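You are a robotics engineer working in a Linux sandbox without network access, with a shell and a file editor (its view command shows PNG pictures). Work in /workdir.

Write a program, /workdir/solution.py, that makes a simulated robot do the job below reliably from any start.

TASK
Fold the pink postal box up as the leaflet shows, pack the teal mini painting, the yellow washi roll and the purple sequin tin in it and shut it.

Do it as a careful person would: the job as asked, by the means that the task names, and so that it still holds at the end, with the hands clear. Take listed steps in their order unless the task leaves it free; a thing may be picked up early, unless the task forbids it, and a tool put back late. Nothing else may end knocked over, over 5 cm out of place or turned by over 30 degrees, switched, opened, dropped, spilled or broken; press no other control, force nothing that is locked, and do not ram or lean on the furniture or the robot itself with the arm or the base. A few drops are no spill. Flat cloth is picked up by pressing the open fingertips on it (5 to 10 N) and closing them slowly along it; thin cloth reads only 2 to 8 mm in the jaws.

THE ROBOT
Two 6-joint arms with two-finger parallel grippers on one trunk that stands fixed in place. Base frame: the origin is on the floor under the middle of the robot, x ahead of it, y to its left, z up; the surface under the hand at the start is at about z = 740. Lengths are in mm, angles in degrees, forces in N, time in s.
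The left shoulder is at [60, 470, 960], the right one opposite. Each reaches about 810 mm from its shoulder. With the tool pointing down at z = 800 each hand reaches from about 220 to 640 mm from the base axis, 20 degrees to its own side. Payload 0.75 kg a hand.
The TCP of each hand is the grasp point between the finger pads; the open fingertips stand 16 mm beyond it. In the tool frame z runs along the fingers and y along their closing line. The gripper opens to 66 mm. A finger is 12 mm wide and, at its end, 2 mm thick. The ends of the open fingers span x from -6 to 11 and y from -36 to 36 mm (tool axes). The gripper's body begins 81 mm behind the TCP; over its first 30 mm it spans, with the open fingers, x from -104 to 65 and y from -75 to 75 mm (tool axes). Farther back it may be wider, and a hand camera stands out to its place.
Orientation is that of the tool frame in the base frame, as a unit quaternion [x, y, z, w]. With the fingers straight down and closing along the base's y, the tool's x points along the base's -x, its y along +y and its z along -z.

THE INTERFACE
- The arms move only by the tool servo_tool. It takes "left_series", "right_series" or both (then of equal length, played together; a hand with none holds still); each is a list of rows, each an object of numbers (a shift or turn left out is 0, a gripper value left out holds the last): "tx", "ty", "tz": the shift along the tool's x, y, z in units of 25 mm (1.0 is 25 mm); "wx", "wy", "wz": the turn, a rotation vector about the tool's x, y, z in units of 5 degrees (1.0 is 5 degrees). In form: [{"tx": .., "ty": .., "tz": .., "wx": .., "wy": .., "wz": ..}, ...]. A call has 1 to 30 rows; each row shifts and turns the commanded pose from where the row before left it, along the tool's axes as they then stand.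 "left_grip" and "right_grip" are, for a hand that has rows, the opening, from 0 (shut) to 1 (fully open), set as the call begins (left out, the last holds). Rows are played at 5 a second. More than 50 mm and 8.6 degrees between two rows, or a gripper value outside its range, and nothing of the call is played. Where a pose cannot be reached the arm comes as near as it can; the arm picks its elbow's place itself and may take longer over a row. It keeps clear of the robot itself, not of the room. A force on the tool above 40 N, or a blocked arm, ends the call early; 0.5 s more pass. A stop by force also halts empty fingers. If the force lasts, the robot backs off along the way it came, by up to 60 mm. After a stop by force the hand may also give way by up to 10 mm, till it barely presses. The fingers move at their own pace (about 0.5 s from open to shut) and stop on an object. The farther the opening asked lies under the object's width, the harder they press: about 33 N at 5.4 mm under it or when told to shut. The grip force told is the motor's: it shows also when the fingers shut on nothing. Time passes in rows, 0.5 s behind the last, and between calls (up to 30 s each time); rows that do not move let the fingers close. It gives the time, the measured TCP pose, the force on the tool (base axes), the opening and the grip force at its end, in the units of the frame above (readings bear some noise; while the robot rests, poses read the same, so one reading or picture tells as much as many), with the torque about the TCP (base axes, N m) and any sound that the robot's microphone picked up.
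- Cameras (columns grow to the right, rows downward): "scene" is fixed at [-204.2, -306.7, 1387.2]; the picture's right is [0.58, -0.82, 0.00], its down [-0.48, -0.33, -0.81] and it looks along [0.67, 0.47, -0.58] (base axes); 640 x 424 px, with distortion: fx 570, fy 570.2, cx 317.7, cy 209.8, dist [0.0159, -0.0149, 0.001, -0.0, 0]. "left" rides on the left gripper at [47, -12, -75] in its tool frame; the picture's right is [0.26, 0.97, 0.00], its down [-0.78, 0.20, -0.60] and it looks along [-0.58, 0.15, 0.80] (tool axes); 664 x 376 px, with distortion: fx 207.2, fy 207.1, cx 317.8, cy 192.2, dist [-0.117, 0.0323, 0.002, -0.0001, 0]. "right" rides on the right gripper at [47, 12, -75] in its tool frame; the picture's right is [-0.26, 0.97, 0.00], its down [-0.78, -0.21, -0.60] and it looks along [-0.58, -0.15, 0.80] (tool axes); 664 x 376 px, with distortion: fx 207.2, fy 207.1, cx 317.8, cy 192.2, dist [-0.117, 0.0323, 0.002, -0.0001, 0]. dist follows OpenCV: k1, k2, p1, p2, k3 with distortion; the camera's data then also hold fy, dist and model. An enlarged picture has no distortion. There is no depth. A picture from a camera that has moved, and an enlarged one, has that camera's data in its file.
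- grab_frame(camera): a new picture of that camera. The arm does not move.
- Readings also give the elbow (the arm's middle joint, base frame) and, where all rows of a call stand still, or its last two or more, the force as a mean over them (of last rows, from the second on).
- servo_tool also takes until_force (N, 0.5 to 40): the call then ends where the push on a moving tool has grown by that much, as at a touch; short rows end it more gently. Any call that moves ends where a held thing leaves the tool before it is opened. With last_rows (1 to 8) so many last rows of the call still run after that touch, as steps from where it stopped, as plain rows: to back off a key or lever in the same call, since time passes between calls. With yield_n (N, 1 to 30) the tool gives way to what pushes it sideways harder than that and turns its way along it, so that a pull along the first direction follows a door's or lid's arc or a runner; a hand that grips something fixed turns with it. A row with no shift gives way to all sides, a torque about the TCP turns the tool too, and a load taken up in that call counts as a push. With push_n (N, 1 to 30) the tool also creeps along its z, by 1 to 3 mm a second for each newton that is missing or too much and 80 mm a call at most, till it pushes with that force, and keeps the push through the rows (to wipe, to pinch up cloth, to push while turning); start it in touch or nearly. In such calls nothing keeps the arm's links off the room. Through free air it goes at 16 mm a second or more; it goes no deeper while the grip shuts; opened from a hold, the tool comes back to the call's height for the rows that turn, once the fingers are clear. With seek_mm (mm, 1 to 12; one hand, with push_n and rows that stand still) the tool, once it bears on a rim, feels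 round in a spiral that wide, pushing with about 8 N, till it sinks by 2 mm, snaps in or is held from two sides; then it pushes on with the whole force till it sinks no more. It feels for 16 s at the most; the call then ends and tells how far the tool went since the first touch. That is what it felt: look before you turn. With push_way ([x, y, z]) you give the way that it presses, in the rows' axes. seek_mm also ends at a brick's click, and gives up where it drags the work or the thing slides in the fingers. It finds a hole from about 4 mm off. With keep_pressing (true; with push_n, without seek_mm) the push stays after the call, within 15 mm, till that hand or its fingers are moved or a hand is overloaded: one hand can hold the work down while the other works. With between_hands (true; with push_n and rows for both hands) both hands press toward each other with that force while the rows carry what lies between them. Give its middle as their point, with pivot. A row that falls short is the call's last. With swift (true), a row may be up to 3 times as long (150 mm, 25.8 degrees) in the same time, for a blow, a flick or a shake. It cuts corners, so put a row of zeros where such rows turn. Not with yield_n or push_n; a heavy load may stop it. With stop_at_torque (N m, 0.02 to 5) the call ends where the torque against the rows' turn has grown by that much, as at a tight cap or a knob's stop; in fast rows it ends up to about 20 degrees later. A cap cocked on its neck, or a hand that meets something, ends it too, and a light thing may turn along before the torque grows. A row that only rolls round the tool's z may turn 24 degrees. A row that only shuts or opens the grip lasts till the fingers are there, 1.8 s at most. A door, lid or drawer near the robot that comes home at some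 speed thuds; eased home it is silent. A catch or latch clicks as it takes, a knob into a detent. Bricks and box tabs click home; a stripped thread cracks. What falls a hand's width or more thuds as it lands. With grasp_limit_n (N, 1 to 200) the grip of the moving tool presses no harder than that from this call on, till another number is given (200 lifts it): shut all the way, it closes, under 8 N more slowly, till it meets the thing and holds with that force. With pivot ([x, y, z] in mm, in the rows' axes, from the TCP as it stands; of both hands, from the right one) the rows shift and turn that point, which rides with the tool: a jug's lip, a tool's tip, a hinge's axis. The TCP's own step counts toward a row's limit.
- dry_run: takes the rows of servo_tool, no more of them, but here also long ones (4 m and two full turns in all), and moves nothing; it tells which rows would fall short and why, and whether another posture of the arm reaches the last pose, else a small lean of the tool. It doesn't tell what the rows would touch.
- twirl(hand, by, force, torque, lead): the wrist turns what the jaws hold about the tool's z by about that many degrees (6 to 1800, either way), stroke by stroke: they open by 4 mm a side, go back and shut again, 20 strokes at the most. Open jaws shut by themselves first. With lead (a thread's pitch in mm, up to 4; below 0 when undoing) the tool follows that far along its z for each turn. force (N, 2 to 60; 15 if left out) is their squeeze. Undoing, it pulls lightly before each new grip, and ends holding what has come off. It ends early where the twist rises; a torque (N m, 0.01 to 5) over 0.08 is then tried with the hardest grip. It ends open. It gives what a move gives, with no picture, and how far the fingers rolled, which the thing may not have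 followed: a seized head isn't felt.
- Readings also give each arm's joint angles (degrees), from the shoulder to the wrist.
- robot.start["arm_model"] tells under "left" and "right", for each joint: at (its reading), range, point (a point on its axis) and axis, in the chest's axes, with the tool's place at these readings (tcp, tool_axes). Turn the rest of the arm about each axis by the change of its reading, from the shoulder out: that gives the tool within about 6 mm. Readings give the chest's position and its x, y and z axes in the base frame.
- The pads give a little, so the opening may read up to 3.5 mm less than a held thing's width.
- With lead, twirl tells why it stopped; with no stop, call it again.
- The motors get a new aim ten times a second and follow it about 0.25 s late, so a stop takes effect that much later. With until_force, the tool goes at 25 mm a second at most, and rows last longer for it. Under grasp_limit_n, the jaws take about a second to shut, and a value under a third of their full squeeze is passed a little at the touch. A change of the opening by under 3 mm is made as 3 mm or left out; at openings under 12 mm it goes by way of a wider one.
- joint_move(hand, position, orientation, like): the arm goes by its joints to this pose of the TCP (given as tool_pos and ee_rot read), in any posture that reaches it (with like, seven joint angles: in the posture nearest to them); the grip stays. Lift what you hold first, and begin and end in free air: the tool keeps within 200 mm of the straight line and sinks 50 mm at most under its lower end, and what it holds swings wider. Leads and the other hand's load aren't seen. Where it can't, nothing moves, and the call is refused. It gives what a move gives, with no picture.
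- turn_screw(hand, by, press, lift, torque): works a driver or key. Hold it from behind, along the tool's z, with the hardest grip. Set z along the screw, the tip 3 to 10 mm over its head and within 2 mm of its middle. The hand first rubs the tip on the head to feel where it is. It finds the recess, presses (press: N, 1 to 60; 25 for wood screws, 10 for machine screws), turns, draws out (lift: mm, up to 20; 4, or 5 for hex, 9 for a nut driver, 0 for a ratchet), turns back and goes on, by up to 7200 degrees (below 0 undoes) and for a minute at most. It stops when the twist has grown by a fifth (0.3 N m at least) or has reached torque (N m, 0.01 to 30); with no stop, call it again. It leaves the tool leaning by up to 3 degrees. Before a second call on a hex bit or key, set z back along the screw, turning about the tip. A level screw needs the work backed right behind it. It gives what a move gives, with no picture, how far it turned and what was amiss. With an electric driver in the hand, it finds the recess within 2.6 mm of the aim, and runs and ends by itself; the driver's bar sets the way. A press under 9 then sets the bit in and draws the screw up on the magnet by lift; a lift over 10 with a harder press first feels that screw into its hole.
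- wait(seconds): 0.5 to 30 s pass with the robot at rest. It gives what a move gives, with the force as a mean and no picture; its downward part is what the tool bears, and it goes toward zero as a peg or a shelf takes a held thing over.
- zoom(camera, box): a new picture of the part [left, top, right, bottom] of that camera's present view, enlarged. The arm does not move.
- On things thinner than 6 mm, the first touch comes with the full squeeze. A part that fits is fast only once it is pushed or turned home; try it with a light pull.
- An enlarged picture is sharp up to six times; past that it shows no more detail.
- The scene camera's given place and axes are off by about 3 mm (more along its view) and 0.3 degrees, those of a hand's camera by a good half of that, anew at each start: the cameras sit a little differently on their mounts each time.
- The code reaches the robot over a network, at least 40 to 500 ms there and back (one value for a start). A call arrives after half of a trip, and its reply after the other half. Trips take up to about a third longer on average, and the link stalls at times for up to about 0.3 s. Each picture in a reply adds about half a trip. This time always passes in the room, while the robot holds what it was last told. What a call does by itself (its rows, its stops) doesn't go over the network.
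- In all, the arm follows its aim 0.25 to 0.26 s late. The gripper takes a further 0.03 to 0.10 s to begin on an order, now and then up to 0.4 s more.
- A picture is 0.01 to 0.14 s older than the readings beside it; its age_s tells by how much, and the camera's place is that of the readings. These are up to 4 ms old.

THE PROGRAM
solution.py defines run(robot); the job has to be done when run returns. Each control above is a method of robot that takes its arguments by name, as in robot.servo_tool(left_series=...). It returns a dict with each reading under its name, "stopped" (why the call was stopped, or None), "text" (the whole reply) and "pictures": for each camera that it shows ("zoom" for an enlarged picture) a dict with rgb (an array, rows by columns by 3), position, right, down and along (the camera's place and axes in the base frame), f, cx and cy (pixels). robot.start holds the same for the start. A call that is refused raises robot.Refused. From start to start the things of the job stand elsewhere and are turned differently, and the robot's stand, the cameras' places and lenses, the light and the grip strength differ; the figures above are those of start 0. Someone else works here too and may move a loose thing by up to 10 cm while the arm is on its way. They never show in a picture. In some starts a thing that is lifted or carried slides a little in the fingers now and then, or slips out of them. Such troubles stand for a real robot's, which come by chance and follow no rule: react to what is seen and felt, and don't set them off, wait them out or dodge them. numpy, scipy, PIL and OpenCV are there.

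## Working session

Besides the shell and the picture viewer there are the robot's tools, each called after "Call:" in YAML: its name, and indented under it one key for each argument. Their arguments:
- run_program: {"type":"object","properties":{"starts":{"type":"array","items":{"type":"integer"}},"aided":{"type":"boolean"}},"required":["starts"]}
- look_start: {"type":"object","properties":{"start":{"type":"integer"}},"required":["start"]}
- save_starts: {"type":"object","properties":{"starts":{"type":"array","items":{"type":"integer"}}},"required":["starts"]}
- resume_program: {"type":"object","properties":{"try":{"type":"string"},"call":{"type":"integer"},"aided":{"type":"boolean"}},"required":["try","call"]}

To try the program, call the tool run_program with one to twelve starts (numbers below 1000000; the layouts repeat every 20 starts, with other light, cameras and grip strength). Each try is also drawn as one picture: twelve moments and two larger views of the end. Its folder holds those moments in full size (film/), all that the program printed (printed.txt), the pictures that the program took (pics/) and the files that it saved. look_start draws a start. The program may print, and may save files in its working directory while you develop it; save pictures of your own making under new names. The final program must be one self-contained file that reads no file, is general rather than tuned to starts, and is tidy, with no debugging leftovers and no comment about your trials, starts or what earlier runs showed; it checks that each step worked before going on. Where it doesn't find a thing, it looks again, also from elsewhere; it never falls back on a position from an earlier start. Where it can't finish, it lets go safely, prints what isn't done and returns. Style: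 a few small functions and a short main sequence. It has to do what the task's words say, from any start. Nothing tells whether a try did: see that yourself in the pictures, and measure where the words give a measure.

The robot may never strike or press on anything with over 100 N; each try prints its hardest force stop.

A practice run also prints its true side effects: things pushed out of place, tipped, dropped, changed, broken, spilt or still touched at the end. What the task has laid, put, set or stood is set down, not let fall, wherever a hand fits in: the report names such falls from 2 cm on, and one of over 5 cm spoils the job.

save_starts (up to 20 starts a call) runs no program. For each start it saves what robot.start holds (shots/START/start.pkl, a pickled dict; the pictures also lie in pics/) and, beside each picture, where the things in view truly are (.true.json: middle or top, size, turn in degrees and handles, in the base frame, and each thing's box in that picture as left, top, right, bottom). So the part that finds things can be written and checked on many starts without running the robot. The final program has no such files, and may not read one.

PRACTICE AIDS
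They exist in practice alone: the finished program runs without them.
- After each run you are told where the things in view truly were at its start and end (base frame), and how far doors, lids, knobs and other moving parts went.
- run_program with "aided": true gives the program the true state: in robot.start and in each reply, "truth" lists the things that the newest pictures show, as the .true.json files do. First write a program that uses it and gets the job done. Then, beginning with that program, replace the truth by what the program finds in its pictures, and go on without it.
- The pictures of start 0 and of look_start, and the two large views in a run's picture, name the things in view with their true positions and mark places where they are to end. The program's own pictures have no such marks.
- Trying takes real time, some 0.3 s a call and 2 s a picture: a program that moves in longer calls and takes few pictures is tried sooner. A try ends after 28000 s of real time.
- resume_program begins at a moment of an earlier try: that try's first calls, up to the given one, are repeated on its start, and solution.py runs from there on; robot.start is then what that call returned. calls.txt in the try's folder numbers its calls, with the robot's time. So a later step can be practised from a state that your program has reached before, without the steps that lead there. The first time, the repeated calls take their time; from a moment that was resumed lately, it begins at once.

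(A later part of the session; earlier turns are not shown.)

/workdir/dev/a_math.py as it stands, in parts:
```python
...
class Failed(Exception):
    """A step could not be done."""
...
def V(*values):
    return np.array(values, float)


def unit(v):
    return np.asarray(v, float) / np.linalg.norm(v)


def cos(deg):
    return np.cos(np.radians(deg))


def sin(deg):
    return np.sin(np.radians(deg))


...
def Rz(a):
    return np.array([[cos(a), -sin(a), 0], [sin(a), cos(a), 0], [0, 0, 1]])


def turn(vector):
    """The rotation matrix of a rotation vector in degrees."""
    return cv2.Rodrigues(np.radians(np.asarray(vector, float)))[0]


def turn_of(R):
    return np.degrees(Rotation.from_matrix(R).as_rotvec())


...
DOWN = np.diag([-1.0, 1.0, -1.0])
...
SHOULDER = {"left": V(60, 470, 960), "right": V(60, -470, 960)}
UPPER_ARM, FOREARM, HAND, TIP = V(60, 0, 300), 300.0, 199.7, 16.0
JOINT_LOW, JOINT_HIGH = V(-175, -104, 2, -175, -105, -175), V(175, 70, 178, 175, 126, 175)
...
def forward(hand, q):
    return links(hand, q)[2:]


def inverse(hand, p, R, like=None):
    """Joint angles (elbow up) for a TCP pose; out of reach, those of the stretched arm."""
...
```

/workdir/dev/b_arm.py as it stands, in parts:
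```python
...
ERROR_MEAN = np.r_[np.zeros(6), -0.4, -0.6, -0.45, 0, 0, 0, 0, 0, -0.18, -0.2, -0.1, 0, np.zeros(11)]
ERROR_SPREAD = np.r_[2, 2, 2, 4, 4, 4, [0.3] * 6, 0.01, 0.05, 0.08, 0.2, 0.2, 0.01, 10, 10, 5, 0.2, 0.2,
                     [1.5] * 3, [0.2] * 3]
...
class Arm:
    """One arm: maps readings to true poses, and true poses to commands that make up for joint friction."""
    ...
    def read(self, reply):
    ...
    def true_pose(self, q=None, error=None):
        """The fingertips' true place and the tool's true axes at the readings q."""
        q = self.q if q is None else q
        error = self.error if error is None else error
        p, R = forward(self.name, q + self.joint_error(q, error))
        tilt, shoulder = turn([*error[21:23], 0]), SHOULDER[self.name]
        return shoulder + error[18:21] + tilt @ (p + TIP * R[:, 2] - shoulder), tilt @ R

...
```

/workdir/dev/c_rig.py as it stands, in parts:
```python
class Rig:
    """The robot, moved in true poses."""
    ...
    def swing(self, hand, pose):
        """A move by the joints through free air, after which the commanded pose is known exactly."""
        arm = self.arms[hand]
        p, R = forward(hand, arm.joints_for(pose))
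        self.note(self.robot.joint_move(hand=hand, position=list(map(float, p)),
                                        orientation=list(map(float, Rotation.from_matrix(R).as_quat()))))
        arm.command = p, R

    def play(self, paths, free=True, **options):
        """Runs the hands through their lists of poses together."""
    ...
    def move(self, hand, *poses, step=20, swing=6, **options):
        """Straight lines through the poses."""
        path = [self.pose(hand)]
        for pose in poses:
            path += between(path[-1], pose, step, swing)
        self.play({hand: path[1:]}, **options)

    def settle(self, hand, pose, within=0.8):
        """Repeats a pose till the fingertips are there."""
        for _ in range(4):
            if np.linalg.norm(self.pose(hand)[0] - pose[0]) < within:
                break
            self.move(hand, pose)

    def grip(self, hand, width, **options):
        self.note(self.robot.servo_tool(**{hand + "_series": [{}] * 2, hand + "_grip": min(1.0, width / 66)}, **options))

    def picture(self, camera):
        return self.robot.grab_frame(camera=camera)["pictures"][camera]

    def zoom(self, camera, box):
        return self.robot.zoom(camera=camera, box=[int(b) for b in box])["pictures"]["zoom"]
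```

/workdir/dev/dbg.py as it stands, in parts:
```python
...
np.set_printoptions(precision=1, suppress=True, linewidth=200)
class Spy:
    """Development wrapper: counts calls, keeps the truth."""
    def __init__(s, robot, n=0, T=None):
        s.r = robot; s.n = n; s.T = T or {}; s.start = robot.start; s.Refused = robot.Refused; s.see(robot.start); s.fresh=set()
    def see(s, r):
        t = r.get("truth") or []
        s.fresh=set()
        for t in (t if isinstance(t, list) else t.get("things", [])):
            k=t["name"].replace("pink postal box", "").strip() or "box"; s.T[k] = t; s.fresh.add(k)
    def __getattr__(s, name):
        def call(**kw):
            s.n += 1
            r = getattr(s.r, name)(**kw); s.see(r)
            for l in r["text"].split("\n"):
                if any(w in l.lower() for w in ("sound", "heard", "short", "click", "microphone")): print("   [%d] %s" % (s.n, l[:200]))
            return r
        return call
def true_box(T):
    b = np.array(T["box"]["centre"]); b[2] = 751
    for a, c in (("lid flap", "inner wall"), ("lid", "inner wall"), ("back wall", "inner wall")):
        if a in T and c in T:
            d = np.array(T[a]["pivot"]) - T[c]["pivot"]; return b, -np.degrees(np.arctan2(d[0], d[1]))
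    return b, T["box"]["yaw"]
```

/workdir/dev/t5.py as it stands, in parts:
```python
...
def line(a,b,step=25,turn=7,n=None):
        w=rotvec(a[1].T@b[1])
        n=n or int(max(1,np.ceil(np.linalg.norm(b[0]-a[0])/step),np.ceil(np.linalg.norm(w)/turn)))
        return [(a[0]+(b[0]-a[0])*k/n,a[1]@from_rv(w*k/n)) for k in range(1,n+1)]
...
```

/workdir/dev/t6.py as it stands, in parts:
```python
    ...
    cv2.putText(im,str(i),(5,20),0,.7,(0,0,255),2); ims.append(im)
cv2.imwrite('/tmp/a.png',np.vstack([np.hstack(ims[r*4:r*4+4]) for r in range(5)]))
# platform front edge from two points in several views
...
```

```bash
cd /workdir/dev && cat > d_cam.py <<'E'


# ---------------------------------------------------------------- pictures

class View:
    """A picture with its camera's pose."""

    def __init__(self, data):
        self.data, self.rgb = data, data["rgb"]
        self.place = V(*data["position"])
        self.axes = np.column_stack([data["right"], data["down"], data["along"]])
        self.focal, self.centre = V(data["f"], data.get("fy") or data["f"]), V(data["cx"], data["cy"])
        self.dist = np.zeros(5) if data.get("dist") is None else V(*data["dist"])
        self.maps = {}

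    def at(self, place, axes):
        """The same picture with another pose of the camera."""
        other = View(self.data)
        other.place, other.axes, other.maps = place, axes, self.maps
        return other

    def nudged(self, x):
        return self.at(self.place + x[:3], turn(x[3:6]) @ self.axes)

    def project(self, points):
        """Pixels of points; NaN for points far outside the field of view."""
        d = (np.asarray(points, float) - self.place) @ self.axes
        depth = np.where(np.linalg.norm(d, axis=-1) < 2.6 * d[..., 2], d[..., 2], np.nan)
        x, y = d[..., 0] / depth, d[..., 1] / depth
        k1, k2, p1, p2, k3 = self.dist
        r2 = x * x + y * y
        gain = 1 + r2 * (k1 + r2 * (k2 + r2 * k3))
        return self.centre + self.focal * np.stack([x * gain + 2 * p1 * x * y + p2 * (r2 + 2 * x * x),
                                                    y * gain + p1 * (r2 + 2 * y * y) + 2 * p2 * x * y], -1)

    def map(self, name):
        """Per-pixel measures: 'pink', 'board' and 'robot' (0 or 1), 'red' (red less green) and 'light'."""
        if not self.maps:
            r, g, b = cv2.GaussianBlur(self.rgb.astype(np.float32), (0, 0), 0.7).transpose(2, 0, 1)
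            total = r + g + b + 10
            pink = ((r - g) / total > 0.06) & ((b - g) / total > -0.03) & ((b - r) / total < 0.03) & (total > 150)
            dark = cv2.morphologyEx(((total < 200) & ~pink).astype(np.uint8), cv2.MORPH_OPEN, np.ones((6, 6)))
            robot = cv2.dilate(dark, np.ones((3, 3))) > 0
            board = ((r - g) / total < 0.02) & ~robot
            self.maps.update(pink=pink.astype(np.float32), board=board.astype(np.float32),
                             robot=robot.astype(np.float32), red=np.where(robot, np.float32("nan"), r - g),
                             light=np.where(robot, np.float32("nan"), np.log(total)))
        return self.maps[name]


def sample(image, pixels):
    """The image's values at these pixels; NaN outside it."""
    flat = np.nan_to_num(pixels.reshape(-1, 2), nan=-99).astype(np.float32)
    if not len(flat):
        return np.zeros(pixels.shape[:-1] + image.shape[2:], np.float32)
    grid = np.vstack([flat, np.zeros((-len(flat) % 512, 2), np.float32)]).reshape(-1, 512, 2)
    values = cv2.remap(image, grid[..., 0], grid[..., 1], cv2.INTER_LINEAR, borderValue=(np.nan,) * 4)
    return values.reshape(-1, *image.shape[2:])[:len(flat)].reshape(pixels.shape[:-1] + image.shape[2:])
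E
cat > e_blank.py <<'E'


# ----------------------------------------------------------- the flat blank

# Box frame: origin in the middle of the floor panel, on the board; x away from the robot, y toward the lid.
BOARD_Z, CARD = 748.0, 3.0
HALF_OUTLINE = [
    [(0, -211), (22, -211), (24, -214), (54.5, -214), (56.5, -211), (65.8, -211), (69, -137.5), (73, -137.5),
     (73, -126)],
    [(77, -123.2), (129.5, -123.2), (139.5, -103.3), (139.5, -63.7), (141.3, -63.7), (141.3, 63.7), (139.5, 63.7),
     (139.5, 103.3), (129.5, 123.2), (77, 123.2)],
    [(71.5, 126), (71.5, 137.2), (67.8, 137.2), (67.8, 143.7), (79, 146), (92.5, 154), (104, 167), (117, 186),
     (129, 211.5), (129, 229.2), (67.8, 253.3), (67.8, 260.2), (62.3, 260.2), (50.7, 322), (0, 322)]]


def blank_outline():
    """Points on the flat blank's rim and the outward directions there."""
    points, normals = [], []
    for run in HALF_OUTLINE:
        for a, b in zip(run, run[1:]):
            a, b = V(*a, CARD), V(*b, CARD)
            length = np.linalg.norm(b - a)
            for s in np.linspace(2.5, length - 2.5, int(length / 4)) if length > 9 else []:
                for mirror in (V(1, 1, 1), V(-1, 1, 1)):
                    points.append((a + (b - a) * s / length) * mirror)
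                    normals.append(np.cross((b - a) / length, Z) * mirror)
    return np.array(points), np.array(normals)


RIM, RIM_OUT = blank_outline()


def placed(points, spot):
    """Box-frame points in the base frame, for the box at spot = (x, y, yaw)."""
    return np.asarray(points, float) @ Rz(spot[2]).T + V(spot[0], spot[1], BOARD_Z)


def rim_score(view, spot):
    """How many rim points have pink inside and board outside."""
    inside = sample(view.map("pink"), view.project(placed(RIM - 8 * RIM_OUT, spot)))
    outside = sample(view.map("board"), view.project(placed(RIM + 8 * RIM_OUT, spot)))
    return np.nansum(inside * outside)


def rim_edges(view, spot, reach):
    """Finds the rim within reach pixels of where it should be: (rim points, their pixels, pixel normals)."""
    here = view.project(placed(RIM, spot))
    along = view.project(placed(RIM + np.cross(Z, RIM_OUT), spot)) - here
    normal = along[:, ::-1] * V(1, -1) / np.linalg.norm(along, axis=1)[:, None]
    normal *= np.sign(np.sum(normal * (view.project(placed(RIM + RIM_OUT, spot)) - here), axis=1))[:, None]
    steps = np.arange(-reach - 2, reach + 2.1, 0.5)
    profile = sample(view.map("red"), here[:, None] + steps[None, :, None] * normal[:, None])
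    fall = np.nan_to_num(profile[:, :-4] - profile[:, 4:])
    peak, row = fall[:, 1:-1].argmax(axis=1) + 1, np.arange(len(here))
    a, b, c = fall[row, peak - 1], fall[row, peak], fall[row, peak + 1]
    found = here + (steps[peak + 2] + 0.25 * (a - c) / np.minimum(a - 2 * b + c, -1e-3))[:, None] * normal
    good = ((b > 8) & (a > 0) & (c > 0) & (sample(view.map("pink"), found - 3 * normal) > 0.5)
            & (sample(view.map("board"), found + 5 * normal) > 0.5))
    return RIM[good], found[good], normal[good]


def fit_rim(model, x, spread, reaches=(14, 8, 5, 3, 3)):
    """Fits x, where model(x) gives views and a spot, to the rim; returns x and its covariance, or None."""
    for reach in reaches:
        views, spot = model(x)
        edges = [rim_edges(view, spot, reach) for view in views]
        if sum(len(e[0]) for e in edges) < 40:
            return None

        def misfit(x):
            views, spot = model(x)
            return np.nan_to_num(np.concatenate(
                [np.sum((view.project(placed(points, spot)) - found) * normal, axis=1)
                 for view, (points, found, normal) in zip(views, edges)] + [x / spread]))

        fit = least_squares(misfit, x, loss="cauchy", f_scale=max(0.5, reach / 8))
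        x = fit.x
    if np.mean(np.abs(fit.fun) < 1.2) < 0.7:
        return None
    return x, 0.25 * np.linalg.inv(fit.jac.T @ fit.jac)


def rough_spot(views):
    """The flat blank's place, from its outline laid over a top view."""
    xs, ys = np.arange(60, 820, 4.0), np.arange(-400, 800, 4.0)
    ground = np.stack([*np.meshgrid(xs, ys, indexing="ij"), np.full((len(xs), len(ys)), BOARD_Z + CARD)], -1)
    top = sum(np.nan_to_num(sample(view.map("pink") - view.map("board"), view.project(ground))) for view in views)
    half = np.vstack(HALF_OUTLINE)
    shape = np.column_stack([np.vstack([half, half[::-1] * V(-1, 1)]), np.zeros(2 * len(half))])
    best = (-np.inf, None)
    for yaw in np.arange(-20, 20.1, 1.0):
        mask = np.zeros((121, 191), np.float32)
        cv2.fillPoly(mask, [np.round((shape @ Rz(yaw).T)[:, 1::-1] / 4 + (95, 60)).astype(np.int32)], 1.0)
        pattern = 2 * mask - cv2.dilate(mask, np.ones((11, 11)))
        match = cv2.filter2D(top.astype(np.float32), -1, pattern, borderType=cv2.BORDER_CONSTANT)
        i, j = np.unravel_index(match.argmax(), match.shape)
        best = max(best, (match[i, j], (xs[i], ys[j], yaw)))
    return V(*best[1])


def camera_fix(view, spot):
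    """The shift and turn that put a hand camera where the blank's rim shows it to be."""
    guesses = [np.r_[0, 0, 0, view.axes @ V(a, b, c)]
               for a in range(-8, 9, 1) for b in range(-8, 9, 1) for c in (-4, 0, 4)]
    start = max(guesses, key=lambda x: rim_score(view.nudged(x), spot))
    return fit_rim(lambda x: ([view.nudged(x)], spot), start, V(30, 30, 30, 10, 10, 10))
E
cat >> b_arm.py <<'E'

    def true_view(self, view, q=None, error=None):
        """A hand camera's view with the camera where it truly is."""
        q = self.q if q is None else q
        error = self.error if error is None else error
        (read_p, read_R), (tip, R) = forward(self.name, q), self.true_pose(q, error)
        mount = read_R.T @ (view.place - read_p) - TIP * Z + error[23:26]
        return view.at(tip + R @ mount, R @ turn(error[26:29]) @ read_R.T @ view.axes)

    def calibrate(self, sightings):
        """Fits the reading errors to (readings, view as told, view as it truly was, covariance) tuples."""
        floor = np.diag(V(0.4, 0.4, 0.4, 0.1, 0.1, 0.1) ** 2)
        weights = [np.linalg.inv(np.linalg.cholesky(cov + floor)) for *_, cov in sightings]

        def misfit(error):
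            parts = [(error - ERROR_MEAN) / ERROR_SPREAD]
            for (q, told, real, _), weight in zip(sightings, weights):
                view = self.true_view(told, q, error)
                parts.append(weight @ np.r_[view.place - real.place, turn_of(view.axes @ real.axes.T)])
            return np.concatenate(parts)

        fit = least_squares(misfit, self.error, loss="soft_l1", f_scale=2.0, x_scale=ERROR_SPREAD)
        self.error = fit.x
        return np.sqrt(np.mean(fit.fun[len(fit.x):] ** 2))
E
cat > f_cal.py <<'E'


# ------------------------------------------------------------- calibration

REST = {"left": (V(270, 490, 1080), DOWN), "right": (V(270, -400, 1080), DOWN)}


def pointing(heading, tilt, spin=0.0):
    """Tool axes: straight down and turned by spin, then tilted so that the fingers point toward heading."""
    return turn(tilt * V(sin(heading), -cos(heading), 0)) @ Rz(spin) @ DOWN


def reachable(hand, pose, margin=6):
    q = inverse(hand, pose[0] - TIP * pose[1][:, 2], pose[1])
    return np.all(q > JOINT_LOW + margin) and np.all(q < JOINT_HIGH - margin) and q[2] > 30 and q[4] > 15


def find_blank(rig):
    """The blank's spot as the scene camera sees it, and the correction that fits that camera to the blank."""
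    scene = View(rig.picture("scene"))
    rough = rough_spot([scene])
    fit = fit_rim(lambda x: ([scene], rough + x), np.zeros(3), V(30, 30, 10), (6, 4, 3))
    if fit is None:
        raise Failed("the flat box was not found")
    spot = rough + fit[0]
    corners = scene.project(placed([(x, y, 0) for x in (-150, 150) for y in (-220, 330)], spot))
    low, high = np.maximum(corners.min(axis=0), 0), np.minimum(corners.max(axis=0), scene.rgb.shape[1::-1])
    close = View(rig.zoom("scene", [*low, *high]))
    fit = fit_rim(lambda x: ([scene.nudged(x), close.nudged(x)], spot), np.zeros(6), V(3, 3, 3, 0.3, 0.3, 0.3), (4, 3))
    return spot, np.zeros(6) if fit is None else fit[0]


SURVEY = {"left": [(-70, 200, 110, -90, 10, -10), (20, 150, 90, 0, 30, -80), (30, 40, 80, -30, 20, -20),
                   (-40, -60, 90, -90, 35, -60), (-120, -60, 80, -45, 25, 30), (-110, 60, 100, -120, 30, -100),
                   (-60, 60, 130, -70, 0, 50), (0, -100, 90, -60, 40, 0), (-30, 230, 80, -90, 30, -120)],
          "right": [(-70, -220, 110, 90, 15, 0), (10, -230, 80, 60, 30, 80), (-120, -150, 90, 60, 30, -30),
                    (-30, -150, 90, 90, 45, 120), (-60, -110, 130, 50, 45, 50), (-110, -200, 70, 110, 30, 60),
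                    (20, -190, 100, 30, 35, 130), (-50, -60, 90, 70, 45, 10), (-100, 20, 90, 90, 40, 70)]}


def calibrate(rig, hand, spot):
    """Looks at the blank from several postures and works out where the hand truly is."""
    arm, sightings = rig.arms[hand], []
    for x, y, z, heading, tilt, spin in SURVEY[hand]:
        pose = placed((x, y, z), spot), pointing(heading, tilt, spin)
        while not reachable(hand, pose):
            pose = pose[0] + 10 * unit((SHOULDER[hand] - pose[0]) * V(1, 1, 0)), pose[1]
        rig.move(hand, pose, step=30, swing=8)
        told = View(rig.picture(hand))
        view = arm.true_view(told)
        fix = camera_fix(view, spot)
        if fix is not None:
            sightings.append((arm.q, told, view.nudged(fix[0]), fix[1]))
            if len(sightings) == 2:
                arm.calibrate(sightings)
    if len(sightings) < 5:
        raise Failed("the %s hand could not be calibrated" % hand)
    print(hand, len(sightings), arm.calibrate(sightings), arm.error)
    rig.move(hand, (rig.pose(hand)[0] + 100 * Z, rig.pose(hand)[1]), REST[hand], step=30, swing=8)
E
cat >> dbg.py <<'E'
def save(rig, name, **extra):
    st = {"arms": {h: dict(a.__dict__) for h, a in rig.arms.items()}, "n": rig.robot.n, "T": rig.robot.T,
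          "rig": {k: v for k, v in rig.__dict__.items() if k not in ("arms", "robot", "reply")}, "extra": extra}
    pickle.dump(st, open("ck_%s.pkl" % name, "wb")); print("CHECKPOINT", name, "call", rig.robot.n)
def load(robot, run, name):
    st = pickle.load(open("/workdir/runs/%s/ck_%s.pkl" % (run, name), "rb"))
    rig = Rig.__new__(Rig); rig.robot = Spy(robot, st["n"], st["T"]); rig.arms = {h: Arm(h) for h in SHOULDER}
    for h, a in rig.arms.items(): a.__dict__.update(st["arms"][h])
    rig.__dict__.update(st["rig"]); return rig, st["extra"]
SHORT = {"left side": "Ln", "right side": "Rf", "left front ear": "efn", "right front ear": "eff", "left back ear": "ebn", "right back ear": "ebf",
         "front wall": "F", "wall top": "T", "inner wall": "I", "back wall": "B", "lid": "Lid", "left lid wing": "wn", "right lid wing": "wf", "lid flap": "flap"}
SNAPS = []
def snap(rig, label, at=None, r=170, keep=True):
    """Zoomed scene picture, with the true state printed."""
    sp = rig.robot; T = sp.T
    if not hasattr(rig, "scene0"): rig.scene0 = View(rig.picture("scene")).data
    v = View(rig.scene0); c = V(*T["box"]["centre"]) + (V(0, 0, 40) if at is None else V(*at))
    u = v.project(c); s = r * v.focal[0] / np.linalg.norm(c - v.place)
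    z = rig.zoom("scene", [max(0, u[0] - s), max(0, u[1] - s * .66), min(640, u[0] + s), min(424, u[1] + s * .66)])
    b = T["box"]
    print("[%d] %s | box %s yaw %s tilt %s |" % (sp.n, label, b["centre"], b["yaw"], b["tilt"]),
          " ".join("%s=%.0f%s" % (s_, T[k]["now"], "" if k in sp.fresh else "?") for k, s_ in SHORT.items() if k in T and abs(T[k]["now"]) > 0.4))
    im = np.ascontiguousarray(z["rgb"][..., ::-1]); cv2.putText(im, label, (5, 22), 0, .7, (0, 255, 255), 2)
    if keep: SNAPS.append(cv2.resize(im, (480, 317), interpolation=cv2.INTER_AREA)); sheet()
def snap_hand(rig, hand, label=""):
    im = np.ascontiguousarray(rig.picture(hand)["rgb"][..., ::-1]); cv2.putText(im, label, (5, 22), 0, .7, (0, 255, 255), 2)
    SNAPS.append(cv2.resize(im, (480, 317), interpolation=cv2.INTER_AREA)); sheet()
def sheet():
    n = 3 if len(SNAPS) <= 9 else 4
    ims = SNAPS + [SNAPS[0] * 0] * (-len(SNAPS) % n)
    cv2.imwrite("sheet.png", np.vstack([np.hstack(ims[i:i + n]) for i in range(0, len(ims), n)]))
E
cat > mk.sh <<'E'
#!/bin/bash
cd /workdir/dev; cat a_math.py b_arm.py c_rig.py d_cam.py e_blank.py f_cal.py $(ls g_*.py h_*.py i_*.py j_*.py k_*.py 2>/dev/null) dbg.py "$@" > ../solution.py; python3 -m py_compile ../solution.py
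E
chmod +x mk.sh
cat > e4.py <<'E'
def run(robot):
    rig=Rig(Spy(robot))
    for h in REST: rig.swing(h,REST[h])
    spot,fix=find_blank(rig); print(spot,fix,true_box(rig.robot.T))
    for h in REST: calibrate(rig,h,spot)
    rig.spot,rig.fix=spot,fix
    rig.grip("left",0)
    save(rig,"cal")
    sc=View(rig.picture("scene")).nudged(fix); out=[]
    tip=placed((-40,-20,200),spot); d=unit(tip-sc.place); az=np.degrees(np.arctan2(d[1],d[0]))
    for R in (pointing(-60,60,-60),pointing(-60,60,-150)):
        rig.move("left",(tip,R)); p,R=rig.pose("left"); u=sc.project(p-60*R[:,2])
        out.append((p,R,View(rig.zoom("scene",[u[0]-90,u[1]-60,u[0]+90,u[1]+60])).nudged(fix).__dict__))
    pickle.dump(out,open("out.pkl","wb"))
E
./mk.sh e4.py
```

```text
(no output)
```

Call:
run_program:
  starts: [12]
  aided: true

```text
start 12: the simulator could not run this start; take another
```

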